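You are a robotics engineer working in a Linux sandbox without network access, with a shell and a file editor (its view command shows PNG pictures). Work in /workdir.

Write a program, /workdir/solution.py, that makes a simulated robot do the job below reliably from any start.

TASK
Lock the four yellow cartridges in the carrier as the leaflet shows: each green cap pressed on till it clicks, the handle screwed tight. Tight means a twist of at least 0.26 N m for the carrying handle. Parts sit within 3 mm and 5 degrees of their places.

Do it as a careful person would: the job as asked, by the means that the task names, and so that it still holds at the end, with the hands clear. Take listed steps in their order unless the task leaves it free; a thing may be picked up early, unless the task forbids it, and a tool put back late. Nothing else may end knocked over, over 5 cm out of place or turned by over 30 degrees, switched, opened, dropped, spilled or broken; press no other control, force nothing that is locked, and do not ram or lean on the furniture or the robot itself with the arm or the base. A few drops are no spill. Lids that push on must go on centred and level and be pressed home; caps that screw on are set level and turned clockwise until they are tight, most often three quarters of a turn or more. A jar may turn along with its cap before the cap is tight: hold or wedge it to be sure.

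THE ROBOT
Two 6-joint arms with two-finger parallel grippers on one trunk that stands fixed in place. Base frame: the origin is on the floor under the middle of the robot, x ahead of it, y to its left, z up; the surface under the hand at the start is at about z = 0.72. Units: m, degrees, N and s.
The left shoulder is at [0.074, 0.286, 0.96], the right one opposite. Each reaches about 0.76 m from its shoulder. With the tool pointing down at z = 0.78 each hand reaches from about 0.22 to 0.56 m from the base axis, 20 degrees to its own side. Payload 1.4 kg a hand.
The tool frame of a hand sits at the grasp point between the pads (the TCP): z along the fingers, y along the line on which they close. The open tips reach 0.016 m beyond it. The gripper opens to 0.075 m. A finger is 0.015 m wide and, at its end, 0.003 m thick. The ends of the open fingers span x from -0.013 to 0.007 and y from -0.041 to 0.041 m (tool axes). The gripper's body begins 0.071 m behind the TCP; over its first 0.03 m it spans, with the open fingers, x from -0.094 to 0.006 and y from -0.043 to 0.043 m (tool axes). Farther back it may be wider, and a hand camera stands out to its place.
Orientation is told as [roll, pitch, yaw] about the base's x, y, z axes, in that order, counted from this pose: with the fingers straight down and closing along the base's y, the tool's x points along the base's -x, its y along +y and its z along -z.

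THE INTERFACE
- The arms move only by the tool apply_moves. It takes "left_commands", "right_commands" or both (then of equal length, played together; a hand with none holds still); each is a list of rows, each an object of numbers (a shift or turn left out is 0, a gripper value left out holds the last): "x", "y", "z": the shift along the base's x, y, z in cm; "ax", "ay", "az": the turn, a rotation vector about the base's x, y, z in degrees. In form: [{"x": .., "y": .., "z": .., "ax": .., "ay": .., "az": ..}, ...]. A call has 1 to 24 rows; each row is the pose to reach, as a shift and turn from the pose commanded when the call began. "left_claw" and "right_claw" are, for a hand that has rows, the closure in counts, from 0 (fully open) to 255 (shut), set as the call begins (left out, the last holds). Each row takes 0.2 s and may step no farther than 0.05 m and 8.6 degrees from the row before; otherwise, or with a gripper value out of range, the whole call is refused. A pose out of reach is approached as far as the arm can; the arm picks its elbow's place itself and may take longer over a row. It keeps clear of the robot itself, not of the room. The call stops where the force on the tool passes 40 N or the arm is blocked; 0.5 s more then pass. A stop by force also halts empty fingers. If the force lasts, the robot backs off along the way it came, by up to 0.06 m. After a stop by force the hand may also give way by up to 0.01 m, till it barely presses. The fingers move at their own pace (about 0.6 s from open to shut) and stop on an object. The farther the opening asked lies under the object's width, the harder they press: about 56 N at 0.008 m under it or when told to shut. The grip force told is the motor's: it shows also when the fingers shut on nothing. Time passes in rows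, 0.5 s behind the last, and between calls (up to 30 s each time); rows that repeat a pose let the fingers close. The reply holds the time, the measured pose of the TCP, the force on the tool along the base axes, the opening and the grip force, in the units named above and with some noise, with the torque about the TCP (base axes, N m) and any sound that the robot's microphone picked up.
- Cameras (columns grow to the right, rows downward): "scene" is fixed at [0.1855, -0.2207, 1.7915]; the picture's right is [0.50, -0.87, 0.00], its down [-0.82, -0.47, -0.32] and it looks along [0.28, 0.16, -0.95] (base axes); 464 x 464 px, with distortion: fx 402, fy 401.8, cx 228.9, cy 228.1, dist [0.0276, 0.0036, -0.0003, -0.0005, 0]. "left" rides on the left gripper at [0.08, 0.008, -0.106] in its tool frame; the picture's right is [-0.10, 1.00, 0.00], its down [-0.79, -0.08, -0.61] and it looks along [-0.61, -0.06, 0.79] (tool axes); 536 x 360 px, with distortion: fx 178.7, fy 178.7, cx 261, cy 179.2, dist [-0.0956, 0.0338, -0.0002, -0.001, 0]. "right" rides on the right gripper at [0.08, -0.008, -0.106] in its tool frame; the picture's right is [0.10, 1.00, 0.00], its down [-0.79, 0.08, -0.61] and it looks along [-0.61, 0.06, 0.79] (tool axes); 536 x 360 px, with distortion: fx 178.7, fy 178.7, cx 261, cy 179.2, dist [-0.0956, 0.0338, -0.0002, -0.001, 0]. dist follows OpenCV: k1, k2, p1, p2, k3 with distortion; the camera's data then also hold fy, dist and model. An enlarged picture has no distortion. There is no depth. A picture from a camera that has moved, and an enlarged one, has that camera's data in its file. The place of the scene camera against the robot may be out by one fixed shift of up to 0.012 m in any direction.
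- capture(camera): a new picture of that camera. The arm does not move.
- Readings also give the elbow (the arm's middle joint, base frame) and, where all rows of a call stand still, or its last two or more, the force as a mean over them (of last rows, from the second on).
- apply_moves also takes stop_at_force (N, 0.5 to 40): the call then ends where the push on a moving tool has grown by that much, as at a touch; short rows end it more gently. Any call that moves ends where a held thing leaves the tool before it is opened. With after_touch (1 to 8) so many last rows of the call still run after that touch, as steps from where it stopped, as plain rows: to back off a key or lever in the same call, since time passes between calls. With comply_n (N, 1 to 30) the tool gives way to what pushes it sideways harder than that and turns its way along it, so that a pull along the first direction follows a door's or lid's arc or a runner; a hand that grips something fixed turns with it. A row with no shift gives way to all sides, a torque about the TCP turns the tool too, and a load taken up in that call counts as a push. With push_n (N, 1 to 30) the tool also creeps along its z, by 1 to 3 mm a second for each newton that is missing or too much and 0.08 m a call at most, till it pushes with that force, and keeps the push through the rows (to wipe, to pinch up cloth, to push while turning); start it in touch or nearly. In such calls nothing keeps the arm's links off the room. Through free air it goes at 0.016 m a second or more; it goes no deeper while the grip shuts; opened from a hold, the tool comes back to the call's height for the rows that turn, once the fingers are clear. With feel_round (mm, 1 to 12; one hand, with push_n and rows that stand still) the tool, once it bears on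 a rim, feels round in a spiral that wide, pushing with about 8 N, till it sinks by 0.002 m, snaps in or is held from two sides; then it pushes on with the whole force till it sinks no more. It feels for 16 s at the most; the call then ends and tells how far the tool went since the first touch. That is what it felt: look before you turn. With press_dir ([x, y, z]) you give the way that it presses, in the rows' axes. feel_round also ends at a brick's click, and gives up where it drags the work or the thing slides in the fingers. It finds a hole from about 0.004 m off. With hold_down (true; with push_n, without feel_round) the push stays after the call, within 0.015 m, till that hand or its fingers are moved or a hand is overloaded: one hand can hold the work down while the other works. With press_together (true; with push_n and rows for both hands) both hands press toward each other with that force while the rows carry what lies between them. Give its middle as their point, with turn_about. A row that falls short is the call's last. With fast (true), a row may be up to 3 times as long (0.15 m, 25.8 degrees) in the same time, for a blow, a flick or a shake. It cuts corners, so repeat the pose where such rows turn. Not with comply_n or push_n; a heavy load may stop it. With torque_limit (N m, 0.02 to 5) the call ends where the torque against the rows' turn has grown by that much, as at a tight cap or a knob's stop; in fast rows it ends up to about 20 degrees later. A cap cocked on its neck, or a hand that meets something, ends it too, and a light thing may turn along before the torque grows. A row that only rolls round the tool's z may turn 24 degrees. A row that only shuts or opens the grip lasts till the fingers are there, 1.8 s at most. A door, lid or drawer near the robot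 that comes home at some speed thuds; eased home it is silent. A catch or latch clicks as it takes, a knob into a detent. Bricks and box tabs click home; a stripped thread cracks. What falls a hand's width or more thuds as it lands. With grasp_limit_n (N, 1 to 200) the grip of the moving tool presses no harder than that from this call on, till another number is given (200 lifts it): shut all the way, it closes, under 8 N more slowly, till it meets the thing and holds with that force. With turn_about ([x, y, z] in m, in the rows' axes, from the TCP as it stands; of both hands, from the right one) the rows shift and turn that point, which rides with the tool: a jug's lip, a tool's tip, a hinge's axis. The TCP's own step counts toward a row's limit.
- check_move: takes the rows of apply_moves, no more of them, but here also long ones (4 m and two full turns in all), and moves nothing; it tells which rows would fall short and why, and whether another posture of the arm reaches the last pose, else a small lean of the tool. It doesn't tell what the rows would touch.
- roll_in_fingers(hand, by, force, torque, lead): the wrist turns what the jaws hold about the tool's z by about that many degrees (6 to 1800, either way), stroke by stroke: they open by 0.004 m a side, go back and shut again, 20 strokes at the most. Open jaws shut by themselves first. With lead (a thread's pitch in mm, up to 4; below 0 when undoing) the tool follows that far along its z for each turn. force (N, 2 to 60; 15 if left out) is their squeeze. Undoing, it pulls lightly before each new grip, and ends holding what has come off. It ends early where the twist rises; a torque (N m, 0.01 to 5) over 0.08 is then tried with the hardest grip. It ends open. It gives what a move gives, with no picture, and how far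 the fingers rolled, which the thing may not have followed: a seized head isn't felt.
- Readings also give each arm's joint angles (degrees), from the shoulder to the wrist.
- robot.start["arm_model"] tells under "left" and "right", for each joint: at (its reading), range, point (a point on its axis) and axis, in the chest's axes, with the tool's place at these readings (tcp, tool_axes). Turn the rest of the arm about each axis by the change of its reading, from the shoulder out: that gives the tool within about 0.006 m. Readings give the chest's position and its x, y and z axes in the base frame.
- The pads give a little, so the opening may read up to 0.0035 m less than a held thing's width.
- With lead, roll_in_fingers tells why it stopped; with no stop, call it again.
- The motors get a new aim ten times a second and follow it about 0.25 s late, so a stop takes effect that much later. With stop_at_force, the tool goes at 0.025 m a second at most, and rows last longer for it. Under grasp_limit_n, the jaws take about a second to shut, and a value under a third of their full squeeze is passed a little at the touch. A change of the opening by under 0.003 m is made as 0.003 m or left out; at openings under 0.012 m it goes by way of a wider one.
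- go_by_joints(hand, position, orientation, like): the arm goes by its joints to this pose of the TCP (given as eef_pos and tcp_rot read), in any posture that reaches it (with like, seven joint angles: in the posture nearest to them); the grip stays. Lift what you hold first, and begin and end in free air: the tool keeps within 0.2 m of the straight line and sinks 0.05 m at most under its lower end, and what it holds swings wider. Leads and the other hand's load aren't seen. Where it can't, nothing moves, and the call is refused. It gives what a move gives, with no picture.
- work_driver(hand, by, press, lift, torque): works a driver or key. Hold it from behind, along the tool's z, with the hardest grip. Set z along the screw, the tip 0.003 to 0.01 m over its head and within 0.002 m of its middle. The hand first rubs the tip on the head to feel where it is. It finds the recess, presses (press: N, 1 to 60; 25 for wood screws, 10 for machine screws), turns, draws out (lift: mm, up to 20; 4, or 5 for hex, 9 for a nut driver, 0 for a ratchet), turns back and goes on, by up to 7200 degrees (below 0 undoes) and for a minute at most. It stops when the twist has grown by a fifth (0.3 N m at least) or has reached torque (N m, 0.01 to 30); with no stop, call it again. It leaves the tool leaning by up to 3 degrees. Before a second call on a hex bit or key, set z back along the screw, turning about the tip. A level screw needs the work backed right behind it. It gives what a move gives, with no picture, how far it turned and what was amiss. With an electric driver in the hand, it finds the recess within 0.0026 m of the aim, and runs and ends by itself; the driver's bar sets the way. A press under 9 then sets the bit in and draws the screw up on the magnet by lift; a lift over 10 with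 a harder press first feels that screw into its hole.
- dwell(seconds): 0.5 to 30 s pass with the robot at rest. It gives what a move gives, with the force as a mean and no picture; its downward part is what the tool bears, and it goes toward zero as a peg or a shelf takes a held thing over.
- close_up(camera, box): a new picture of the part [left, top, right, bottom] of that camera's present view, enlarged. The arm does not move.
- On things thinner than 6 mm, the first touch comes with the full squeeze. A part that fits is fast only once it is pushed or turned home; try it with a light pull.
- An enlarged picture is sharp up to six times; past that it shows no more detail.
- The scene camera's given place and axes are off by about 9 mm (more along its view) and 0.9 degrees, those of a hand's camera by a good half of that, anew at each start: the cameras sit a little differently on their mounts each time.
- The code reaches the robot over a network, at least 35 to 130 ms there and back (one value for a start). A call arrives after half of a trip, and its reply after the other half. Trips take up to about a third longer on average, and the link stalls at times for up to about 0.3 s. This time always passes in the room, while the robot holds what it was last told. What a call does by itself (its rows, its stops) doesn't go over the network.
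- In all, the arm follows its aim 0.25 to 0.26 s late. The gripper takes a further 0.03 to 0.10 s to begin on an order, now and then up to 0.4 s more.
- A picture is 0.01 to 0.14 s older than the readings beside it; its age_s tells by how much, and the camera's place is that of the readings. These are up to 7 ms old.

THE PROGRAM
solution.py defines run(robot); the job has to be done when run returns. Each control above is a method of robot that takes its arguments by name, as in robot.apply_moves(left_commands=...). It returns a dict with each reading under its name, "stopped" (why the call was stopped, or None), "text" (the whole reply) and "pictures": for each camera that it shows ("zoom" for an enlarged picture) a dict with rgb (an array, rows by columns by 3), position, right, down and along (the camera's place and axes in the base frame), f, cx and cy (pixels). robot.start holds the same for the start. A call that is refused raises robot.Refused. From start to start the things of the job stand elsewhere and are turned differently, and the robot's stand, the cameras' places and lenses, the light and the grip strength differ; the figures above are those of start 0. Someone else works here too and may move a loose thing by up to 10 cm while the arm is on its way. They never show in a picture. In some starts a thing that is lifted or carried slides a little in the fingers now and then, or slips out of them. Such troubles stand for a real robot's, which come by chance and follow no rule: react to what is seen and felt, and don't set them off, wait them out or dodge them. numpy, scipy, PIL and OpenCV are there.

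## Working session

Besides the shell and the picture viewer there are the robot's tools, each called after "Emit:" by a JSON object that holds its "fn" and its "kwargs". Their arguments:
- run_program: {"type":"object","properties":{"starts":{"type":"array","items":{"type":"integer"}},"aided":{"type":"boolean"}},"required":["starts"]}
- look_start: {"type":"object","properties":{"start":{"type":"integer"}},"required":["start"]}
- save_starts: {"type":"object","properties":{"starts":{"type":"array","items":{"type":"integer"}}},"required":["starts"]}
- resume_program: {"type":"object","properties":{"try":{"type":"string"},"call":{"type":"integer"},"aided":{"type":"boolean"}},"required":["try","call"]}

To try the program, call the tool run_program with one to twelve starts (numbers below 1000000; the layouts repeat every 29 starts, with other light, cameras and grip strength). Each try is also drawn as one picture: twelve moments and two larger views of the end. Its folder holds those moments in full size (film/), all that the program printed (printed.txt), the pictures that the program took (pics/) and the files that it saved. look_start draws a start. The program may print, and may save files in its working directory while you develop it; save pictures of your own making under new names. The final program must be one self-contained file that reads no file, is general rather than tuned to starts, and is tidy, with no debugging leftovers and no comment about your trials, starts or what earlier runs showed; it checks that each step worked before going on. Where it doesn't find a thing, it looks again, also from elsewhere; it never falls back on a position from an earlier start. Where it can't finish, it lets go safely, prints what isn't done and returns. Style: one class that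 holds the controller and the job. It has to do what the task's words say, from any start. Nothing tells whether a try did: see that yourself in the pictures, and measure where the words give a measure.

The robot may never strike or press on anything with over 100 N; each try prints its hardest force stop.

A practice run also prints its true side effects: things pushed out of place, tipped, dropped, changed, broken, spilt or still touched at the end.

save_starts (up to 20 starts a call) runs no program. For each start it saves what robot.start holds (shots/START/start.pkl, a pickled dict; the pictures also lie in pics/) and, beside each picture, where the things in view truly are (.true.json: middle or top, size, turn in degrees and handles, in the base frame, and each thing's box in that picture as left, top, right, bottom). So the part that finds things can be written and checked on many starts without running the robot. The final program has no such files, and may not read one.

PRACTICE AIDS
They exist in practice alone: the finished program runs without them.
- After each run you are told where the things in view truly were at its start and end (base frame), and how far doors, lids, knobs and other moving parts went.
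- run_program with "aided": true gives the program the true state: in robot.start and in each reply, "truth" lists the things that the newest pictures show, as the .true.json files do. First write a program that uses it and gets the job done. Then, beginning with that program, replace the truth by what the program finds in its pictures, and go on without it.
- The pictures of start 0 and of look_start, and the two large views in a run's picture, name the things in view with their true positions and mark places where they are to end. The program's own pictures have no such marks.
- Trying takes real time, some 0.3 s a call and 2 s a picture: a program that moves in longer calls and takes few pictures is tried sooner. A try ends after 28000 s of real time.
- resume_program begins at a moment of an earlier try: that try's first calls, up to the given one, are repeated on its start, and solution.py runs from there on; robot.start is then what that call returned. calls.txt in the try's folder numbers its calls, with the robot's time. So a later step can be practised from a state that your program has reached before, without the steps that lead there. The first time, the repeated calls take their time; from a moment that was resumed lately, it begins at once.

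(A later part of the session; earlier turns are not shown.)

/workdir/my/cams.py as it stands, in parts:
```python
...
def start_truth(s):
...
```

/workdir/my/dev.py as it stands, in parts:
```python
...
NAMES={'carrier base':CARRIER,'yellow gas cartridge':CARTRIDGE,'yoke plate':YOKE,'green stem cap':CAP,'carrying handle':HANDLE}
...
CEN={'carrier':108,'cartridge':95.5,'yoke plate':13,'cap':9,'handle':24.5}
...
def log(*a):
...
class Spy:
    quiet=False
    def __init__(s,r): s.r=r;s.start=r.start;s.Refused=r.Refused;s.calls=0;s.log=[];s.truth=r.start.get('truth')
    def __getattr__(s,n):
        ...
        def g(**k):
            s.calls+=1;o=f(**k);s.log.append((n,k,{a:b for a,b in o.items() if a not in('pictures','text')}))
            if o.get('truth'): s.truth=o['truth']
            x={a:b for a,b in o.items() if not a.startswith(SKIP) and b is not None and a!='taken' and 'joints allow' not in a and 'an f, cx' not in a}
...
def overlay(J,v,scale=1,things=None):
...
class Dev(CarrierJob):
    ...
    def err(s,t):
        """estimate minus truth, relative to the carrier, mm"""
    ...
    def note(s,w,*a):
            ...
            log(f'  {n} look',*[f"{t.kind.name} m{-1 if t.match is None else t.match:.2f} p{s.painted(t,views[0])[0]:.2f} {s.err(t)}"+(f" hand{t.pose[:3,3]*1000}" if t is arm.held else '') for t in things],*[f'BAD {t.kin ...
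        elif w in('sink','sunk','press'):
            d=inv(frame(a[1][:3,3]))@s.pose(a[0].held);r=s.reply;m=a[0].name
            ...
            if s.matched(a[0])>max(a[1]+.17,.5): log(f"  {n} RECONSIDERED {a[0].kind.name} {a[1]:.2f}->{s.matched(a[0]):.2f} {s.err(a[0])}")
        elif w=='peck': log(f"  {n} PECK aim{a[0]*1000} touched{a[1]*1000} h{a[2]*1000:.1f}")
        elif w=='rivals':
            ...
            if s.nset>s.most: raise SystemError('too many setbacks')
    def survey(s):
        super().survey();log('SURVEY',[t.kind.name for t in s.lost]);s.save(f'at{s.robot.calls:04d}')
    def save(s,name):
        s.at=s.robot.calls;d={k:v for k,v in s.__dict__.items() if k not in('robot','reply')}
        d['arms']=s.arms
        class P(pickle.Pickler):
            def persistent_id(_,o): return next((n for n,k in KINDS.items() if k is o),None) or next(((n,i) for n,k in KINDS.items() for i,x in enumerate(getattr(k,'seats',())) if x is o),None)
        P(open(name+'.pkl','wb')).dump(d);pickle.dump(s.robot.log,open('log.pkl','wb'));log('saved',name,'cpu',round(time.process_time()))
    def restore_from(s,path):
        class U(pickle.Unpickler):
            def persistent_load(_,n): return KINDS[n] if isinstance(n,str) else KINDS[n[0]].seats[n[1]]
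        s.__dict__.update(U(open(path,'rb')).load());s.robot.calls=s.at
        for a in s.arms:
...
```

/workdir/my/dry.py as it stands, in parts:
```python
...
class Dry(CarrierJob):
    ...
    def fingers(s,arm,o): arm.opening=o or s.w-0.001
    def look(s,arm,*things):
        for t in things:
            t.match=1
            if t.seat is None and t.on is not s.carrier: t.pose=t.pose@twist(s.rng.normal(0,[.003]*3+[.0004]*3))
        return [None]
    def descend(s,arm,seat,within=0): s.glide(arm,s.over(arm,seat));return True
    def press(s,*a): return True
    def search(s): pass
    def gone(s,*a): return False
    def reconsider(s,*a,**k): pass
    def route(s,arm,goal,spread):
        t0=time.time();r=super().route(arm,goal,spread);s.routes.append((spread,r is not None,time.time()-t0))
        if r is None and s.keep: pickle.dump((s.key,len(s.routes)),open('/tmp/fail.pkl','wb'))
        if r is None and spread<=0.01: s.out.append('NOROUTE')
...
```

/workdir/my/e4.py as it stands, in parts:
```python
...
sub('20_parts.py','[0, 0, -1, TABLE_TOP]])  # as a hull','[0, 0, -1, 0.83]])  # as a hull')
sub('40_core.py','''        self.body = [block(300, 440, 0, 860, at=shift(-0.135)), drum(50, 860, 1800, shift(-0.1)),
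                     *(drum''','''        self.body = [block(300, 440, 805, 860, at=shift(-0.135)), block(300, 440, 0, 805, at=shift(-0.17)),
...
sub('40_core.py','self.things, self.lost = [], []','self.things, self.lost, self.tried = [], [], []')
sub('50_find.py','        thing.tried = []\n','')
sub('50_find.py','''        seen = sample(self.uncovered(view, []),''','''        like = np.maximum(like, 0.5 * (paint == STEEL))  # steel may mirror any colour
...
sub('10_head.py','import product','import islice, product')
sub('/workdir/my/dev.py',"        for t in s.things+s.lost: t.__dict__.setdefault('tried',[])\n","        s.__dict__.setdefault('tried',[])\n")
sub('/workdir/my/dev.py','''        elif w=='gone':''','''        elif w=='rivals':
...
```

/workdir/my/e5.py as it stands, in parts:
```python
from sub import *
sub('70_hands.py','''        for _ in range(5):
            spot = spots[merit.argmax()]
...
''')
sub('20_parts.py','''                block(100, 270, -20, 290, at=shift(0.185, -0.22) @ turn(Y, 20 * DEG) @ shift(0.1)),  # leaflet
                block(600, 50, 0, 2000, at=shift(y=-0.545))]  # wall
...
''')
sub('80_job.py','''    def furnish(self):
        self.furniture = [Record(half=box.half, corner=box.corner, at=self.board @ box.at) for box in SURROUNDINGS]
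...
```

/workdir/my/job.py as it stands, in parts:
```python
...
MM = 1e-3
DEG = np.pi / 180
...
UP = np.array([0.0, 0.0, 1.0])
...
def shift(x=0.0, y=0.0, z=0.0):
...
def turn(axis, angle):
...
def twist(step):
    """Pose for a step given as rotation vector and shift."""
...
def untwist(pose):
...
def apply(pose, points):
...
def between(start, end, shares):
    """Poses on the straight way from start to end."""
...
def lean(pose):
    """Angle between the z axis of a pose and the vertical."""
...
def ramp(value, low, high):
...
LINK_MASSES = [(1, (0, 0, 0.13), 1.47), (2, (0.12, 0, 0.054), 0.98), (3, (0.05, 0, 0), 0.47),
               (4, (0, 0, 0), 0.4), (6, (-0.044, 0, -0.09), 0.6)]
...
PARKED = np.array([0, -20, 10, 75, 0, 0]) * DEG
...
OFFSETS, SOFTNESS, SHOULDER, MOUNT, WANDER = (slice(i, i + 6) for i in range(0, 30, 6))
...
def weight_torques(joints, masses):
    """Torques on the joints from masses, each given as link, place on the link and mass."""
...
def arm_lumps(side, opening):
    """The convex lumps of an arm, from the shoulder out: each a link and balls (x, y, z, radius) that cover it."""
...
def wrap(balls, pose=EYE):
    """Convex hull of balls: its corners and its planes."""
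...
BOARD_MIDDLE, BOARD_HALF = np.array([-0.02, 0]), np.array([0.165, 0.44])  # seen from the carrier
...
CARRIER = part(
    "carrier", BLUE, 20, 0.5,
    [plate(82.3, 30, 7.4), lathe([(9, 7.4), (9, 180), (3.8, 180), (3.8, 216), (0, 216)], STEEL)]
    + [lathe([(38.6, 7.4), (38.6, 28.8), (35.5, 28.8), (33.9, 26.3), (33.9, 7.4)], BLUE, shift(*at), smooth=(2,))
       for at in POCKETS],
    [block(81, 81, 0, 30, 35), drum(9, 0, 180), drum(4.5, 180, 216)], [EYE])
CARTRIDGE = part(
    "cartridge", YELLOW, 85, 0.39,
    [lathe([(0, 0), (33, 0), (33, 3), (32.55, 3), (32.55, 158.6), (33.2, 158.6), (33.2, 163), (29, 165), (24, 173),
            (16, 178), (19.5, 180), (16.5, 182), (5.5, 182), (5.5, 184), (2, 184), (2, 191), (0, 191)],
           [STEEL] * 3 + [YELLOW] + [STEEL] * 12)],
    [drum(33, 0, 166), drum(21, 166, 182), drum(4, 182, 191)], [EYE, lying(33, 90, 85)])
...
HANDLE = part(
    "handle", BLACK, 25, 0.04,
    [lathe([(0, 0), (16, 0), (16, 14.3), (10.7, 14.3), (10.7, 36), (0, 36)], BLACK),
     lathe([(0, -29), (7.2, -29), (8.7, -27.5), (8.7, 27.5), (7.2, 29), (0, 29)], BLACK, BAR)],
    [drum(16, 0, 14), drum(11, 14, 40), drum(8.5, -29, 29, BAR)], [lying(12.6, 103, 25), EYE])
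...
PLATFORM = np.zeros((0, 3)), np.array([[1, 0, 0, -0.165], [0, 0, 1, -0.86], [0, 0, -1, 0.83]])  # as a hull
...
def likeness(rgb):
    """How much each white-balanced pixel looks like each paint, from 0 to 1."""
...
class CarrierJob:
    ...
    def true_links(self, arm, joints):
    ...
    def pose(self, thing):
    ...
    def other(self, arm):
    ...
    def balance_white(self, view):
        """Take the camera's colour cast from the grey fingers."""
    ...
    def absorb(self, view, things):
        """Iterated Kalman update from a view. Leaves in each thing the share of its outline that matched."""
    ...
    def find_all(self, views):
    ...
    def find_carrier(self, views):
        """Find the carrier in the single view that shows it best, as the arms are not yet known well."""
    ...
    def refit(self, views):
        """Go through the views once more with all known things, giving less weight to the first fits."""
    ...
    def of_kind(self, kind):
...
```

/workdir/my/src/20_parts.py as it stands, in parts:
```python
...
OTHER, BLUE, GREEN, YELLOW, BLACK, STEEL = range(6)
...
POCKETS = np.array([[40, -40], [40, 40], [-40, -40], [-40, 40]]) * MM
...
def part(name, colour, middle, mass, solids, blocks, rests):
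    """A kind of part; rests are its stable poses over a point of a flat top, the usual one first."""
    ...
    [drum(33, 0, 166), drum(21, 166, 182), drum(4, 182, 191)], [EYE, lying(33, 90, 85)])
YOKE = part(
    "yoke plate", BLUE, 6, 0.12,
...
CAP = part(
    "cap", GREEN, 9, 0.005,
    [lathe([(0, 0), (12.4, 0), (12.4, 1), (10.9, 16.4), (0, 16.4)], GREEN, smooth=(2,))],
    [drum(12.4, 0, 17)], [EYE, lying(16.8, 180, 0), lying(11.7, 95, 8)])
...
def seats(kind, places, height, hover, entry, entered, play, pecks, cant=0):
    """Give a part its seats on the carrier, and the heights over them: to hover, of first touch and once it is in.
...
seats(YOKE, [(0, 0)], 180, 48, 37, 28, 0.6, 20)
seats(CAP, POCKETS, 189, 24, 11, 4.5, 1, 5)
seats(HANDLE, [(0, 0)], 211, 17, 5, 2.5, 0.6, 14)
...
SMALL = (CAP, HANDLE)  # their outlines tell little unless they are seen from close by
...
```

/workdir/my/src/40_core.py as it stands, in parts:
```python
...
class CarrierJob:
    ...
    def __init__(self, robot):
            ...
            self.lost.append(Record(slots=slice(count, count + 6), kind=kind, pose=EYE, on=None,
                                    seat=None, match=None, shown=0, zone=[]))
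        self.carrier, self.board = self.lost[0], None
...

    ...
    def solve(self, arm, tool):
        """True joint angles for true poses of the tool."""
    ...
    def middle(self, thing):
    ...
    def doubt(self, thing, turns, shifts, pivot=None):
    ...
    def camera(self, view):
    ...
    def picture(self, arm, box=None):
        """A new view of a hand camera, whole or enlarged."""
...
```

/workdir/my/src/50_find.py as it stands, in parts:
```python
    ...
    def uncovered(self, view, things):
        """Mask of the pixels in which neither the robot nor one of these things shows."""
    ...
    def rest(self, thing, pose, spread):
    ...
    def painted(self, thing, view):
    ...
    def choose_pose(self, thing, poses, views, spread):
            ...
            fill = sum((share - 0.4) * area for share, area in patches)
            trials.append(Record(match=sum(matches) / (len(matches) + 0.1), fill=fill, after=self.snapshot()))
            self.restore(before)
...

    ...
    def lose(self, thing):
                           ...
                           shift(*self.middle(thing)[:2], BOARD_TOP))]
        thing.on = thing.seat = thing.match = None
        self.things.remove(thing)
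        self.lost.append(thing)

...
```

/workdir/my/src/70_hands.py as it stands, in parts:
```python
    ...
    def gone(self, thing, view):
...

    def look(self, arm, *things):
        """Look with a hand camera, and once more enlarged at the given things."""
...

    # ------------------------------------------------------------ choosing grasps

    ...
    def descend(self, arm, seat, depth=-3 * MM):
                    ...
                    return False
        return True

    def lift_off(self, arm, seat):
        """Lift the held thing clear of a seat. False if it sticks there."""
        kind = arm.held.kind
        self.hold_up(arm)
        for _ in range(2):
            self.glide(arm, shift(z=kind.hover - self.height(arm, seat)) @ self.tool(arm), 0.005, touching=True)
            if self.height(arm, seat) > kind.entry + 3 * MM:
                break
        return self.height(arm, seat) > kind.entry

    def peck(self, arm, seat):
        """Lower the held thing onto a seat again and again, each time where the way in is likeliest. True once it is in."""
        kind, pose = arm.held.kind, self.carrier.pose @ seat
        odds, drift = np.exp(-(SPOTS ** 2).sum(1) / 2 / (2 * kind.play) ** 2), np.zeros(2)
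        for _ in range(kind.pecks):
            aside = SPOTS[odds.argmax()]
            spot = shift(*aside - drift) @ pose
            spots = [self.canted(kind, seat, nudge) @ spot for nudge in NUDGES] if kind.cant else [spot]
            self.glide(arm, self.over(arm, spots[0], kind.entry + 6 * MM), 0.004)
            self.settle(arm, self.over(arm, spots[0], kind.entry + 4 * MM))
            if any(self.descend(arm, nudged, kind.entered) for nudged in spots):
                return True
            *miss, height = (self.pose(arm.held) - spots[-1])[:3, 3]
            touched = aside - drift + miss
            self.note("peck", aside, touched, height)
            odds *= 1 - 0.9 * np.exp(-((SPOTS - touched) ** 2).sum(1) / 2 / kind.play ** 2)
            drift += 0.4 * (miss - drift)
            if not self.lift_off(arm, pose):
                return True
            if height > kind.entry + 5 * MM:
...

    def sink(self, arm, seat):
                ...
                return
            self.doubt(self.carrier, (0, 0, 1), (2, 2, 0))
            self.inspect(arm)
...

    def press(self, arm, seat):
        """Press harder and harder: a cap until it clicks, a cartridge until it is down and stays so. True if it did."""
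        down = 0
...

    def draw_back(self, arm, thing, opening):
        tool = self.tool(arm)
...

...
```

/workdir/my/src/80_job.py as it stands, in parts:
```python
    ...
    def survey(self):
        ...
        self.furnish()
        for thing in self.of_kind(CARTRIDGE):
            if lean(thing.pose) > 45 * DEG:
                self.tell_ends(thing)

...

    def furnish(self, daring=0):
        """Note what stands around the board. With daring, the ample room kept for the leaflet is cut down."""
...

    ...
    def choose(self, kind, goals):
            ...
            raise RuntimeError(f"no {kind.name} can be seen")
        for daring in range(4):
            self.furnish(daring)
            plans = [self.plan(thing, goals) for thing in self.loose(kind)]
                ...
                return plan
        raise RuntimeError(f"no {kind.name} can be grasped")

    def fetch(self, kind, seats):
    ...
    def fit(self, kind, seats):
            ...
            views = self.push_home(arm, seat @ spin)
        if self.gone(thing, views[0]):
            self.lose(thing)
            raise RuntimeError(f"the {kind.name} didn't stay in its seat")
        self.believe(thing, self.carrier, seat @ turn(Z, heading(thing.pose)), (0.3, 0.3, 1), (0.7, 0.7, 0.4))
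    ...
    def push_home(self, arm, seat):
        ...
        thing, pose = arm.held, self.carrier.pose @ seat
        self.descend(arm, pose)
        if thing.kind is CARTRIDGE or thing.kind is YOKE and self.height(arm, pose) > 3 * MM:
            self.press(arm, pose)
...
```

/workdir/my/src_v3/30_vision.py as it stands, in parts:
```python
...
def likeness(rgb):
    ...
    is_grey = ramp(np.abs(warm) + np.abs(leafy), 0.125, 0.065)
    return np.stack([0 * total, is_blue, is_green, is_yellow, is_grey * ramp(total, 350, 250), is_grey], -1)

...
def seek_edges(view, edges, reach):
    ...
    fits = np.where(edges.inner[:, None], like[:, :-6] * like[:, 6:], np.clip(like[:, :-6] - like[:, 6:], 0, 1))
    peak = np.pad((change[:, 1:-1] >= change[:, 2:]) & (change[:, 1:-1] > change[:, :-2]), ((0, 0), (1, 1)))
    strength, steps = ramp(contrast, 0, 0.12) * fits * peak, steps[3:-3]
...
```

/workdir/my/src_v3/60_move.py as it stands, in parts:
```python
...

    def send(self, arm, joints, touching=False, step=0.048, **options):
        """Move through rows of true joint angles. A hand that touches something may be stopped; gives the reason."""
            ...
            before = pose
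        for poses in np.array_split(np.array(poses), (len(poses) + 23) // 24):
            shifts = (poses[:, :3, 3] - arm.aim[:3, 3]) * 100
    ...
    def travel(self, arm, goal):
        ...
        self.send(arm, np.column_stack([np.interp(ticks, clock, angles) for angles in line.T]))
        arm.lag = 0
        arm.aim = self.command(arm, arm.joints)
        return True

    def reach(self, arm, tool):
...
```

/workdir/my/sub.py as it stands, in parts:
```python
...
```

```bash
cd /workdir/my; cp -r src src_v4; cat > t_find.py <<'E'
from dev import *
import dev,glob
from cams import start_truth
V='-v' in sys.argv
class D(CarrierJob):
    def note(s,*w):
        if V and w[0]=='rivals' and w[1].kind is HANDLE: print('   guess',w[1].kind.name,w[2][0][:3,3]*1000,[(round(lean(p)/DEG),round(np.arctan2(p[1,2],p[0,2])/DEG),round(float(m.match),2),round(m.fill)) for p,m in zip(w[2],w[3])])
def load(path):
    views,start=pickle.load(open(path,'rb'));J=D(Record(start=start))
    for v in views: v.load=(6,UP,0);v.arm=J.arms[v.arm=='right'];v.image=v.image.astype(np.float32);v.like=likeness(v.image)
    for v in views:
        v.hand=[wrap(b) for _,b in arm_lumps(v.arm.side,0.075)[-4:]];o=J.other(v.arm);L=J.true_links(o,PARKED);v.beside=[wrap(b,L[l]) for l,b in arm_lumps(o.side,0.075)]+[PLATFORM]
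    for a in J.arms: J.balance_white([v for v in views if v.arm is a][0])
    for v in views: v.image=(v.image/v.arm.white).astype(np.float32);v.like=likeness(v.image)
    return J,views
def compare(J,truth):
    out=[];b=[o for o in truth if o['name']=='carrier base'][0];off=apply(J.pose(J.carrier),np.array([0,0,.108]))[0]-b['centre']
    for o in truth:
        k=NAMES.get(o['name'])
        if k is None or k is CARRIER: continue
        c=[(apply(J.pose(t),np.array([0,0,CEN[k.name]/1000]))[0]-off-o['centre'],J.pose(t)) for t in J.things if t.kind is k]
        if not c: out.append(k.name+' MISSING');continue
        e,M=min(c,key=lambda e:norm(e[0]));x=f'{k.name[:3]} {norm(e)*1000:.1f}'
        if o['tilt'] or lean(M)>0.1: x+=f"(t{lean(M)/DEG-o['tilt']:.0f},h{(np.degrees(np.arctan2(M[1,2],M[0,2]))-(o['yaw'] if k is not CARTRIDGE else abs(o['yaw']))+270)%360-180:.0f})"
        elif norm(e)<0.005: continue
        out.append(x)
    return ' '.join(out)
if __name__=='__main__':
  for s in [a for a in sys.argv[1:] if a[0]!='-']:
    J,views=load(sorted(glob.glob(f'../runs/*_start{s}/views.pkl'))[-1]);t0=time.time()
    J.find_carrier(views);J.board=J.carrier.pose@shift(*BOARD_MIDDLE);J.find_all(views);J.refit(views);m=[]
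    for h in J.of_kind(HANDLE):
        for v in views: J.absorb(v,[h]);m+=[h.match] if h.match is not None else []
    print(s,compare(J,start_truth(int(s))),np.round(m,2).tolist(),f'{time.time()-t0:.0f}s',flush=True)
E
ls ../runs/*/views.pkl | tr '\n' ' '; (python3 t_find.py 0 1 3 4 6 9 > /tmp/a.txt 2>&1 &  python3 t_find.py 10 12 13 14 15 19 > /tmp/b.txt 2>&1; wait); cat /tmp/a.txt /tmp/b.txt
```

```text
../runs/007_start0/views.pkl ../runs/008_start0/views.pkl ../runs/008_start3/views.pkl ../runs/008_start4/views.pkl ../runs/009_start1/views.pkl ../runs/009_start10/views.pkl ../runs/009_start12/views.pkl ../runs/009_start13/views.pkl ../runs/009_start14/views.pkl ../runs/009_start15/views.pkl ../runs/009_start19/views.pkl ../runs/009_start6/views.pkl 0 car 28.1(t0,h-180) han 1.5(t1,h1) [0.75, 0.46, 0.91, 0.69, 0.68, 0.74] 48s
1 car 27.7(t-0,h-180) han 1.3(t-2,h0) [0.7, 0.48, 0.53, 0.73, 0.75, 0.71, 0.41] 35s
3 car 2.4(t0,h1) han 0.7(t-1,h-0) [0.87, 0.0, 0.94, 0.72, 0.7, 0.46, 0.0, 0.42] 58s
4 car 25.3(t0,h179) car 26.3(t0,h179) han 1.2(t-1,h-0) [0.53, 0.0, 0.89, 0.82, 0.61, 0.72] 42s
6 car 26.5(t0,h174) han 1.7(t0,h-1) [0.94, 0.77, 0.9, 0.77, 0.71, 0.62, 0.84] 51s
Traceback (most recent call last):
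  File "/workdir/my/t_find.py", line 30, in <module>
    J,views=load(sorted(glob.glob(f'../runs/*_start{s}/views.pkl'))[-1]);t0=time.time()
                 ~~~~~~~~~~~~~~~~~~~~~~~~~~~~~~~~~~~~~~~~~~~~~~~~~~^^^^
IndexError: list index out of range
10 han 0.7(t0,h-0) [0.86, 0.64, 0.91, 0.85, 0.89, 0.87] 44s
12 han 2.2(t-2,h-1) [0.0, 0.49, 0.88, 0.88, 0.81, 0.89, 0.88] 29s
13 han 2.0(t1,h-0) [0.82, 0.9, 0.56, 0.88, 0.65, 0.79, 0.66, 0.85, 0.63] 44s
14 han 1.1(t3,h-1) [0.89, 0.59, 0.29, 0.8, 1.0, 0.67, 0.35, 0.8, 0.68] 37s
15 han 1.3(t-2,h1) cap 1.3(t-180,h24) [0.22, 0.0, 0.53, 0.77, 0.7, 0.7, 1.0] 30s
19 car 30.4(t-0,h176) han 2.5(t-2,h0) [0.85, 0.5, 0.94, 0.79, 0.55, 0.76, 0.72, 0.0] 51s
```

```bash
cd /workdir/my; cat > /tmp/e.py <<'E'
import sys;sys.path.insert(0,'/workdir/my')
from sub import *
sub('30_vision.py','''    return np.stack([0 * total, is_blue, is_green, is_yellow, is_grey * ramp(total, 350, 250), is_grey], -1)''',
'''    is_black = np.maximum(is_grey * ramp(total, 350, 250), ramp(total, 85, 55))
    return np.stack([0 * total, is_blue, is_green, is_yellow, is_black, is_grey], -1)''')
sub('30_vision.py','''    peak = np.pad(''','''    light = colours.sum(2) + 12
    dusky = ramp(np.ptp(colours, axis=2) / light, 0.2, 0.12) * ramp(light, 300, 200) * (edges.paint == BLACK)[:, None]
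    fits = np.maximum(fits, dusky[:, :-6] * ramp(light[:, 6:] / light[:, :-6], 1.2, 1.7))
    peak = np.pad(''')
sub('50_find.py','''match=sum(matches) / (len(matches) + 0.1)''','''match=sum(matches) / (len(matches) + (0.4 if thing.kind in SMALL else 0.1))''')
sub('50_find.py','''        thing.on = thing.seat = thing.match = None
''','''        thing.on = thing.seat = thing.match = None
        thing.told = False
''')
sub('40_core.py','seat=None, match=None, shown=0, zone=[])','seat=None, match=None, shown=0, told=False, zone=[])')
cut('60_move.py','    def send(self','        for poses in np.array_split','''    def commands(self, arm, joints):
        """Poses to command for true joint angles."""
        sag = arm.errors[SOFTNESS] * weight_torques(joints, LINK_MASSES + [arm.load])
        return self.command(arm, joints - arm.errors[OFFSETS] - sag)

    def send(self, arm, joints, **options):
        return self.play(arm, self.commands(arm, joints), **options)

    def play(self, arm, commands, touching=False, step=0.048, **options):
        """Move through commanded poses. A hand that touches something may be stopped; gives the reason."""
        poses, before = [], arm.aim
        for pose in commands:
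            way = untwist(inv(before) @ pose)
            parts = int(max(norm(way[:3]) / (8.2 * DEG), norm(way[3:]) / step)) + 1
            poses += list(between(before, pose, np.arange(1, parts + 1) / parts))
            before = pose
''')
sub('60_move.py','''        arm.lag = 0
        arm.aim = self.command(arm, arm.joints)
        return True
''','''        self.rebase(arm)
        return True

    def rebase(self, arm):
        """Reckon further commands from where a free arm has come to rest."""
        arm.lag = 0
        arm.aim = self.command(arm, arm.joints)
''')
cut('70_hands.py','    def look(self','    # ------------------------------------------------------------ choosing','''    def enlarge(self, arm, things):
        """Learn from an enlarged view of some things. Gives it in a list, which is empty if they show large already."""
        things = [thing for thing in things if thing in self.things]
        if not things:
            return []
        to_camera = inv(self.tool(arm) @ arm.view.mount @ twist(arm.errors[MOUNT]))
        points = np.vstack([apply(to_camera @ self.pose(thing), thing.kind.skin) for thing in things])
        size = np.array(arm.view.image.shape[1::-1])
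        pixels = project(arm.view, points).clip(0, size)
        share = max(*(np.ptp(pixels, axis=0) + 24) / size, 0.275 * MM * arm.view.focal[0] / points[:, 2].mean(), 1 / 6)
        if share > 0.8:
            return []
        corner = np.clip((pixels.min(0) + pixels.max(0) - share * size) / 2, 0, (1 - share) * size)
        view, earlier = self.picture(arm, [*corner, *(corner + share * size)]), [thing.match for thing in self.things]
        self.absorb(view, self.things)
        for thing, match in zip(self.things, earlier):
            thing.match = match if thing.match is None else thing.match
        return [view]

    def look(self, arm, *things):
        """Look with a hand camera, and once more enlarged at the given things."""
        view = self.picture(arm)
        self.review(view)
        views = [view] + self.enlarge(arm, things)
        self.note("look", arm, things, views)
        return views

''')
cut('70_hands.py','    def lift_off(self','    def peck(','''    def lift_off(self, arm, seat):
        """Lift the held thing clear of a seat. False if it sticks there."""
        kind = arm.held.kind
        self.hold_up(arm)
        tool = shift(z=kind.hover - self.height(arm, seat)) @ self.tool(arm)
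        for more in (0, 12 * MM):
            self.glide(arm, shift(z=more) @ tool, 0.005, touching=True)
            if self.height(arm, seat) > kind.entry + 3 * MM:
                self.rebase(arm)
                break
        return self.height(arm, seat) > kind.entry

    def press(self, arm, seat, force):
        """Press the held thing into a seat for a moment. The force is off again before the robot takes itself for blocked."""
        commands = []
        for share in np.interp(np.arange(1, 18), [0, 7, 10, 17], [0, 1, 1, 0]):
            self.lean_on(arm, share * force)
            commands.append(self.commands(arm, self.solve(arm, self.over(arm, seat))))
        self.play(arm, commands, touching=True)
        self.note("press", arm, seat)

    def snap(self, arm, seat, force):
        """Centre the held cap, which sits loosely over its stem, and press it on. True if it clicks."""
        self.settle(arm, self.over(arm, seat, 4 * MM), within=0.6 * MM)
        self.note("sunk", arm, seat)
        self.press(arm, seat, force)
        return self.clicked

''')
sub('70_hands.py','''        for _ in range(kind.pecks):
''','''        for count in range(kind.pecks):
''')
sub('70_hands.py','''                return True
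            *miss''','''                if kind is not CAP or self.snap(arm, spot, min(23 + 3 * count, 33)):
                    return True
            *miss''')
cut('70_hands.py','''    def press(self, arm, seat):
''','    def draw_back','')
cut('80_job.py','''        for thing in self.of_kind(CARTRIDGE):
            if lean''','    def furnish','''
    def ringed(self, pose, view):
        """A vote on whether a cartridge at this pose has its valve where a view shows rings, and not smooth steel."""
        pose = inv(self.camera(view)[0]) @ pose
        points = apply(pose, VALVE)
        pixels, fine = project(view, points)[None], MM * view.focal[0] / norm(points[0])
        light = np.log(view.image.sum(2) + 30)
        detail = np.abs(cv2.GaussianBlur(light, (0, 0), 0.3 * fine) - cv2.GaussianBlur(light, (0, 0), 2.5 * fine))
        seen = sample(self.uncovered(view, []), pixels, cv2.BORDER_CONSTANT)[0] * (cast([(pose, CARTRIDGE)], points)[0] > 0.99)
        self.note("ringed", seen, sample(detail, pixels)[0], fine)
        return np.mean(seen * (2 * ramp(sample(detail, pixels)[0], 0.015, 0.06) - 1))

    def tell_ends(self, thing):
        """Look from close by which end of a lying cartridge is its top."""
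        votes = 0
        for view in islice(self.further_views(self.middle(thing)[:2]), 3):
            self.absorb(view, self.things)
            view = [view, *self.enlarge(view.arm, [thing])][-1]
            votes += self.ringed(thing.pose, view) - self.ringed(thing.pose @ END_FOR_END, view)
            self.note("ends", thing, view, votes)
            if abs(votes) > 0.5:
                break
        self.rest(thing, thing.pose @ END_FOR_END if votes < 0 else thing.pose, 3)
        thing.told = True

''')
sub('80_job.py','''        for daring in range(4):
''','''        for thing in self.loose(CARTRIDGE):
            if lean(thing.pose) > 45 * DEG and not thing.told:
                self.tell_ends(thing)
        for daring in range(4):
''')
sub('80_job.py','''        raise RuntimeError(f"no {kind.name} can be grasped")
''','''        for thing in self.loose(kind):
            self.lose(thing)
        raise RuntimeError(f"no {kind.name} can be grasped")
''')
sub('80_job.py','''        if self.gone(thing, views[0]):
            self.lose(thing)
''','''        if not self.sees(thing) and self.painted(thing, views[0])[0] < 0.6:
            self.lose(thing)
''')
cut('80_job.py','''        self.descend(arm, pose)
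        if thing.kind is CARTRIDGE''','        self.doubt(self.carrier, (0, 0, 1), (2, 2, 0))','''        if thing.kind is not CAP:
            self.descend(arm, pose)
        if thing.kind is CARTRIDGE or thing.kind is YOKE and self.height(arm, pose) > 3 * MM:
            down = 0
            for force in (10, 16, 22, 28, 34, 34):
                self.press(arm, pose, force)
                down += self.height(arm, pose) < 5.5 * MM
                if down == 2:
                    break
''')
sub('20_parts.py','seats(CAP, POCKETS, 189, 24, 11, 4.5, 1, 5)','seats(CAP, POCKETS, 189, 24, 11, 6, 1.2, 5)')
sub('20_parts.py','''YOKE = part(''','''END_FOR_END = shift(z=80.8 * MM) @ turn(X, np.pi) @ shift(z=-80.8 * MM)  # about the middle of its yellow
VALVE = np.vstack([apply(turn(Z, np.arange(24) * 15 * DEG), np.array([radius, 0, height]) * MM)[:, 0]
                   for radius, height in ((22, 174.5), (19, 181), (15, 182), (11, 182), (7, 182), (3, 184))])
YOKE = part(''')
sub('/workdir/my/dev.py',"""        elif w=='peck':""","""        elif w=='ringed':
            if a[0].any(): log(f"     ringed seen {a[0].mean():.2f} px/mm {a[2]:.1f} q",np.round(np.quantile(a[1][a[0]>0],[.1,.25,.5,.75,.9]),3).tolist())
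        elif w=='ends':
            cv2.imwrite(f'o{s.robot.calls:04d}.jpg',overlay(s,a[1])[...,::-1]);log(f"  {n} ENDS votes {a[2]:.2f} axis{a[0].pose[:2,2]} {s.err(a[0])}")
        elif w=='peck':""")
sub('/workdir/my/dev.py',"""    def survey(s):""","""    def look(s,arm,*things):
        import io
        f=io.BytesIO();vs=[a.view for a in s.arms];idx=[(s.things+s.lost).index(t) for t in things]
        for a in s.arms: a.view=None
        s.dump(f)
        for a,v in zip(s.arms,vs): a.view=v
        s.robot.shots=[];views=super().look(arm,*things)
        if s.keep_looks:
            sh=[{k:{**p,'rgb':cv2.imencode('.png',p['rgb'])[1]} for k,p in x.items()} for x in s.robot.shots]
            pickle.dump((f.getvalue(),arm.name,idx,sh,s.robot.truth),open(f'look{s.robot.calls:04d}.pkl','wb'))
        return views
    keep_looks=True
    def survey(s):""")
sub('/workdir/my/dev.py',"""    def save(s,name):
""","""    def save(s,name):
        s.dump(open(name+'.pkl','wb'));pickle.dump(s.robot.log,open('log.pkl','wb'));log('saved',name,'cpu',round(time.process_time()))
    def dump(s,f):
""")
sub('/workdir/my/dev.py',"""        P(open(name+'.pkl','wb')).dump(d);pickle.dump(s.robot.log,open('log.pkl','wb'));log('saved',name,'cpu',round(time.process_time()))
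""","""        P(f).dump(d);f.flush()
""")
sub('/workdir/my/dev.py',"U(open(path,'rb'))","U(open(path,'rb') if isinstance(path,str) else path)")
sub('/workdir/my/dev.py',"""            if o.get('truth')""","""            if o.get('pictures'): s.shots.append(o['pictures'])
            if o.get('truth')""")
sub('/workdir/my/dev.py',"s.calls=0;s.log=[];","s.calls=0;s.log=[];s.shots=[];")
E
python3 /tmp/e.py; python3 build.py; (python3 t_find.py 0 1 3 4 6 > /tmp/a.txt 2>&1 &  python3 t_find.py 10 12 13 14 15 19 > /tmp/b.txt 2>&1; wait); cat /tmp/a.txt /tmp/b.txt
```

```text
1837 lines
0 car 28.1(t0,h-180) han 1.7(t1,h1) [0.94, 0.81, 0.87, 0.8, 0.81, 0.83] 32s
1 car 27.8(t-0,h-180) han 1.2(t-3,h0) [0.95, 0.68, 0.91, 0.86, 0.79, 0.76, 0.49] 33s
3 car 2.4(t0,h1) han 0.8(t-1,h-0) [0.89, 0.0, 0.97, 0.81, 0.72, 0.61, 0.06, 0.44] 30s
4 car 25.3(t0,h179) car 26.3(t0,h179) han 1.1(t-1,h-0) [0.49, 0.0, 0.91, 0.93, 0.67, 0.77] 72s
6 car 26.6(t0,h174) han 1.6(t0,h-1) [0.98, 0.82, 0.94, 0.86, 0.9, 0.94, 1.0] 36s
10 han 0.8(t0,h0) [0.93, 0.87, 0.96, 0.85, 0.98, 0.9] 31s
12 han 2.1(t-1,h-1) [0.0, 0.54, 0.92, 0.98, 0.92, 0.95, 0.88] 29s
13 han 1.7(t-1,h4) [0.84, 0.89, 0.73, 0.87, 0.68, 0.78, 0.68, 0.84, 0.69] 21s
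14 han 1.0(t2,h-2) [0.91, 0.74, 0.29, 0.91, 1.0, 0.78, 0.9, 0.76, 0.68] 42s
15 han 1.2(t-3,h1) cap 1.3(t-180,h25) [0.16, 0.0, 0.9, 0.84, 0.65, 0.89, 1.0] 43s
19 car 30.2(t-0,h176) han 2.3(t-0,h1) [0.98, 0.61, 0.96, 0.96, 0.93, 1.0, 0.78, 0.0] 36s
```

```bash
cd /workdir/my; cat > /tmp/e.py <<'E'
import sys;sys.path.insert(0,'/workdir/my')
from sub import *
sub('/workdir/my/dev.py',"""        elif w in('sink','sunk','press'):""","""            for t in things:
                if t.kind is CARTRIDGE and t.on is None: s.ringed(t.pose,views[-1])
        elif w in('sink','sunk','press'):""")
sub('/workdir/my/dev.py',"most=3;","most=5;")
sub('/workdir/my/dry.py',"    def press(s,*a): return True\n","    def press(s,*a): s.clicked=True\n    def tell_ends(s,t): t.told=True\n    def painted(s,*a): return 1,1\n")
E
python3 /tmp/e.py; python3 dry.py 8 3
```

```text
8 car:l0.1/20 car:l0.3/40 car:l0.2/30 car:l1.2/10 yok:r0.9/25 cap:l1.6/15 cap:r1.7/15 cap:r2.8/35 cap:r3.3/25 han:r3.8/80 r50 ok 26s routes fail [1, 0, 0] 7s
3 han:r3.0/100>103 car:l0.1/20 car:l0.3/40 car:r0.1/40 car:l8.8/90>90 car:l3.1/70 yok:r0.9/25 cap:l1.7/15 cap:r1.8/15 cap:r2.6/30 cap:r4.3/25 han:r8.9/80>103 han:r2.9/80 r50 ok 30s routes fail [0, 0, 0] 3s
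```

Emit:
{"fn": "run_program", "kwargs": {"starts": [3,4], "aided": true}}

```text
start 3: the program ran to its end; ended at 859 s after 609 calls; force stops 0; side effects: none; picture: runs/033_start3/film.png
truly, at the start (base frame, m): yellow gas cartridge middle [0.481, 0.422, 0.83], turned -8.0 degrees; yellow gas cartridge middle [0.468, 0.114, 0.768], turned 74.0 degrees; yellow gas cartridge middle [0.225, 0.193, 0.83], turned 166.0 degrees; yellow gas cartridge middle [0.326, 0.439, 0.83], turned -110.0 degrees; yoke plate middle [0.385, -0.315, 0.76], turned -90.0 degrees; carrying handle middle [0.226, -0.124, 0.748], turned -31.0 degrees; green stem cap middle [0.408, -0.101, 0.744], turned 99.0 degrees; green stem cap middle [0.482, -0.193, 0.744], turned -154.0 degrees; green stem cap middle [0.469, -0.032, 0.744], turned -167.0 degrees; green stem cap middle [0.221, -0.008, 0.744], turned 3.0 degrees; carrier base middle [0.355, 0.02, 0.843], turned -90.0 degrees; cartridge board middle [0.335, 0.02, 0.733], turned -90.0 degrees; carrier leaflet middle [0.66, -0.196, 0.853], turned -87.0 degrees
truly, at the end (base frame, m): yellow gas cartridge middle [0.396, 0.059, 0.838], turned -129.0 degrees; yellow gas cartridge middle [0.315, 0.06, 0.838], turned 82.0 degrees; yellow gas cartridge middle [0.315, -0.02, 0.838], turned 131.0 degrees; yellow gas cartridge middle [0.394, -0.02, 0.838], turned 173.0 degrees; yoke plate middle [0.354, 0.02, 0.928], turned -92.0 degrees; carrying handle middle [0.355, 0.019, 0.965], turned 4.0 degrees; green stem cap middle [0.396, 0.059, 0.933], turned 46.0 degrees; green stem cap middle [0.315, -0.02, 0.933], turned -179.0 degrees; green stem cap middle [0.394, -0.02, 0.933], turned -147.0 degrees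; green stem cap middle [0.315, 0.06, 0.933], turned 49.0 degrees; carrier base middle [0.355, 0.019, 0.843], turned -90.0 degrees; cartridge board middle [0.335, 0.02, 0.733], turned -90.0 degrees
Setback: the fingers missed the cap
Done: all parts fitted, handle tight.

start 4: the program ran to its end; ended at 957 s after 642 calls; force stops 2, the hardest at 60 N; side effects: none; picture: runs/033_start4/film.png
truly, at the start (base frame, m): yellow gas cartridge middle [0.739, 0.259, 0.753], turned 93.0 degrees; yellow gas cartridge middle [0.734, 0.135, 0.753], turned 92.0 degrees; yellow gas cartridge middle [0.436, 0.161, 0.83], turned 179.0 degrees; yellow gas cartridge middle [0.306, 0.188, 0.83], turned -156.0 degrees; yoke plate middle [0.485, -0.315, 0.76], turned -90.0 degrees; carrying handle middle [0.298, -0.168, 0.748], turned 161.0 degrees; green stem cap middle [0.593, -0.25, 0.744], turned 30.0 degrees; green stem cap middle [0.278, -0.113, 0.744], turned 177.0 degrees; green stem cap middle [0.362, -0.115, 0.744], turned 39.0 degrees; green stem cap middle [0.507, -0.193, 0.744], turned 179.0 degrees; carrier base middle [0.455, 0.02, 0.843], turned -90.0 degrees; cartridge board middle [0.435, 0.02, 0.733], turned -90.0 degrees; carrier leaflet middle [0.76, -0.183, 0.853], turned -84.0 degrees
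truly, at the end (base frame, m): yellow gas cartridge middle [0.415, 0.059, 0.838], turned 145.0 degrees; yellow gas cartridge middle [0.416, -0.02, 0.838], turned 102.0 degrees; yellow gas cartridge middle [0.495, -0.02, 0.838], turned -138.0 degrees; yellow gas cartridge middle [0.496, 0.059, 0.838], turned 176.0 degrees; yoke plate middle [0.455, 0.02, 0.928], turned -90.0 degrees; carrying handle middle [0.455, 0.02, 0.965], turned 116.0 degrees; green stem cap middle [0.496, 0.059, 0.933], turned 53.0 degrees; green stem cap middle [0.416, -0.02, 0.933], turned 170.0 degrees; green stem cap middle [0.415, 0.059, 0.933], turned 59.0 degrees; green stem cap middle [0.495, -0.02, 0.933], turned -162.0 degrees
Setback: no cartridge can be grasped
Setback: the cartridge isn't where it was
Setback: the cartridge isn't where it was
Done: all parts fitted, handle tight.
```

```bash
cd /workdir; cat > my/sl.sh <<'E'
#!/bin/bash
# short log
grep -E "SETBACK|!!|PLAN|PECK|ENDS|GONE|SEARCH|RECONS|tighten|rivals|SURVEY|press" /workdir/runs/$1/log.txt | grep -v "'heard': 'snap'" | sed -e 's/; the commanded pose is now the measured one//' | cut -c1-${2:-170}
E
chmod +x my/sl.sh; my/sl.sh 033_start3; grep ringed runs/033_start3/log.txt
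```

```text
  #26 t43 rivals cartridge ['m0.78 f7413 ax[ 0.9 -0.3]', 'm0.73 f7250 ax[-0.9  0.3]']
  #26 t43 rivals handle ['m0.67 f1891 ax[-0.5 -0.8]', 'm0.45 f1455 ax[-0.5  0.8]', 'm0.45 f1416 ax[1.  0.2]']
SURVEY []
#26 t43 PLAN handle at[ 223.4 -129.1  747.4] right cost 3.0 w32 tilt 100 -> stop[ 321.1 -127.8  753.2] lean 103
  #56 t85 ENDS votes 0.46 axis[ 1.  -0.3] err[ 2.4  0.1 -0.2] true[113.   94.  -62.5] tilt 90.3/90 yaw 74.0
  #60 t92 ENDS votes 0.46 axis[ 1.  -0.3] err[ 2.2  0.1 -0.3] true[113.   94.  -62.5] tilt 90.2/90 yaw 74.0
  #64 t98 ENDS votes 0.64 axis[ 1.  -0.3] err[ 2.1  0.  -0.3] true[113.   94.  -62.5] tilt 90.2/90 yaw 74.0
#64 t98 PLAN cartridge at[324.8 436.2 820.1] left cost 0.1 w65 tilt 20 -> seat[393.3 -23.2 742.2] lean 0
   #88 t132 press at[ 3.2 -1.6  4.9] lean[-0.8  0.7] F[ 6.4 -7.2  5.1]
   #89 t136 press at[ 2.5 -1.8  2.7] lean[-0.7  0.5] F[ 3.6 -4.7  3.1]
#94 t140 PLAN cartridge at[477.8 418.1 821.2] left cost 0.3 w65 tilt 40 -> seat[394.   56.  742.2] lean 0
   #124 t180 press at[-0.9 -2.4  2.7] lean[0.1 0.8] F[ 0.6 -0.3  2.7]
   #125 t184 press at[-0.1 -1.3  2.7] lean[0.1 0.8] F[ 4.1 -2.   4.5]
#130 t189 PLAN cartridge at[222.8 189.  821. ] right cost 0.1 w65 tilt 40 -> seat[314.1 -24.1 742.4] lean 0
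   #158 t230 press at[1.4 1.4 1.6] lean[-0.2 -0.1] F[-0.8 -1.   2. ]
   #159 t233 press at[1.7 1.8 1.7] lean[-0.4 -0.1] F[-2.1 -3.  -0.8]
#164 t237 PLAN cartridge at[458.4 113.7 767.4] left cost 8.5 w65 tilt 90 -> stop[286.4 177.5 768. ] lean 90
#189 t268 PLAN cartridge at[361.1 218.3 768. ] left cost 3.1 w65 tilt 70 -> seat[313.   56.8 742.2] lean 0
   #212 t304 press at[ 2.1 -3.1  1.2] lean[-0.6  1.1] F[-1.6 -1.  -5.1]
   #213 t308 press at[ 1.3 -4.   1.3] lean[-0.5  1.1] F[ 2.7 -0.8 -2.3]
#218 t312 PLAN yoke plate at[ 384.1 -318.1  754.4] right cost 1.0 w30 tilt 30 -> seat[352.5  17.8 915. ] lean 0
  #242 t338 PECK aim[0. 0.] touched[ 0.3 -0.6] h37.1
  #248 t345 PECK aim[-0.2  0.5] touched[0.4 0.9] h37.1
#265 t362 PLAN cap at[219.7 -11.4 744. ] left cost 1.7 w23 tilt 10 -> seat[314.1  56.8 923.9] lean 0
   !! #278 {'left hand out of reach, approached as far as the arm can': "row 1 (row 1: the arm would meet the robot's body; short by 0.011 m and 0.0 degrees)"}
   !! #279 {'left hand out of reach, approached as far as the arm can': "row 2 (row 2: the arm would meet the robot's body; short by 0.006 m and 0.0 degrees)"}
   !! #280 {'left hand out of reach, approached as far as the arm can': "row 1 (row 1: the arm would meet the robot's body; short by 0.003 m and 0.0 degrees)"}
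   !! #281 {'left hand out of reach, approached as far as the arm can': "row 1 (row 1: the arm would meet the robot's body; short by 0.01 m and 0.0 degrees)"}
   !! #282 {'left hand out of reach, approached as far as the arm can': "row 1 (row 1: the arm would meet the robot's body; short by 0.008 m and 0.0 degrees)"}
#285 t390 SETBACK the fingers missed the cap
#286 t390 PLAN cap at[ 481.2 -195.9  744.1] right cost 1.9 w23 tilt 15 -> seat[314.3 -22.5 924. ] lean 0
   #309 t424 press at[ 0.3 -0.2  0. ] lean[ 0.1 -0.1] F[2.5 2.4 0. ]
#314 t427 PLAN cap at[220.3 -11.8 743.9] left cost 1.6 w23 tilt 10 -> seat[313.7  56.9 923.9] lean 0
   #336 t459 press at[-0.4 -0.5  0.1] lean[-0.   0.4] F[ 4.6 -4.   1.5]
#341 t462 PLAN cap at[ 407.  -104.   744.2] right cost 2.7 w23 tilt 35 -> seat[392.9  57.4 923.9] lean 0
   #369 t497 press at[ 1.2  0.5 -0. ] lean[-0.  -0.1] F[-3.1 -4.  -2.1]
#374 t501 PLAN cap at[467.8 -34.7 743.9] right cost 4.1 w23 tilt 25 -> seat[393.5 -23.2 924.1] lean 0
   #402 t533 press at[-0.6  3.   2. ] lean[-0.4 -0.5] F[-4.6 -1.7 -0.9]
  #402 t533 PECK aim[0. 0.] touched[-0.6  3. ] h2.0
   #414 t548 press at[ 1.2 -0.9  1. ] lean[-0.1 -0.3] F[5.8 1.7 2.2]
  #414 t548 PECK aim[ 0.  -0.2] touched[ 1.4 -2.3] h1.0
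   #425 t561 press at[ 1.7 -2.2 -1.2] lean[-0.6  0.9] F[ 1.1  0.1 -0.4]
#430 t565 PLAN handle at[ 299.6 -140.1  747.4] left cost 9.1 w32 tilt 90 -> stop[338.9 207.8 753.2] lean 103
#461 t609 PLAN handle at[359.9 220.4 747.5] left cost 3.0 w32 tilt 80 -> seat[353.3  17.5 946. ] lean 0
   !! #601 {'stopped': 'stopped in row 4 (left hand): the torque grew by the amount asked'}
   !! #603 {'stopped': 'stopped in row 13 (left hand): the torque grew by the amount asked'}
  #603 t853 tighten w20.6 T0.02 F[0.4, -0.1, 1.1] stopped in row 13 (left hand): the torque grew by the amount err[ 0.   0.2 -0. ] true[  0.    0.  205.5] tilt 0.1/0 yaw 
     ringed seen 0.33 px/mm 1.9 q [0.039, 0.039, 0.046, 0.053, 0.053]
     ringed seen 0.33 px/mm 1.9 q [0.001, 0.001, 0.002, 0.002, 0.002]
     ringed seen 1.00 px/mm 1.9 q [0.015, 0.019, 0.031, 0.044, 0.075]
     ringed seen 0.83 px/mm 2.1 q [0.011, 0.24, 0.246, 0.536, 0.537]
     ringed seen 0.83 px/mm 2.1 q [0.034, 0.212, 0.233, 0.354, 0.529]
     ringed seen 0.83 px/mm 1.5 q [0.06, 0.124, 0.161, 0.294, 0.307]
     ringed seen 0.67 px/mm 1.5 q [0.136, 0.152, 0.164, 0.185, 0.227]
     ringed seen 1.00 px/mm 1.7 q [0.12, 0.133, 0.145, 0.297, 0.501]
     ringed seen 1.00 px/mm 1.7 q [0.06, 0.069, 0.177, 0.24, 0.349]
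```

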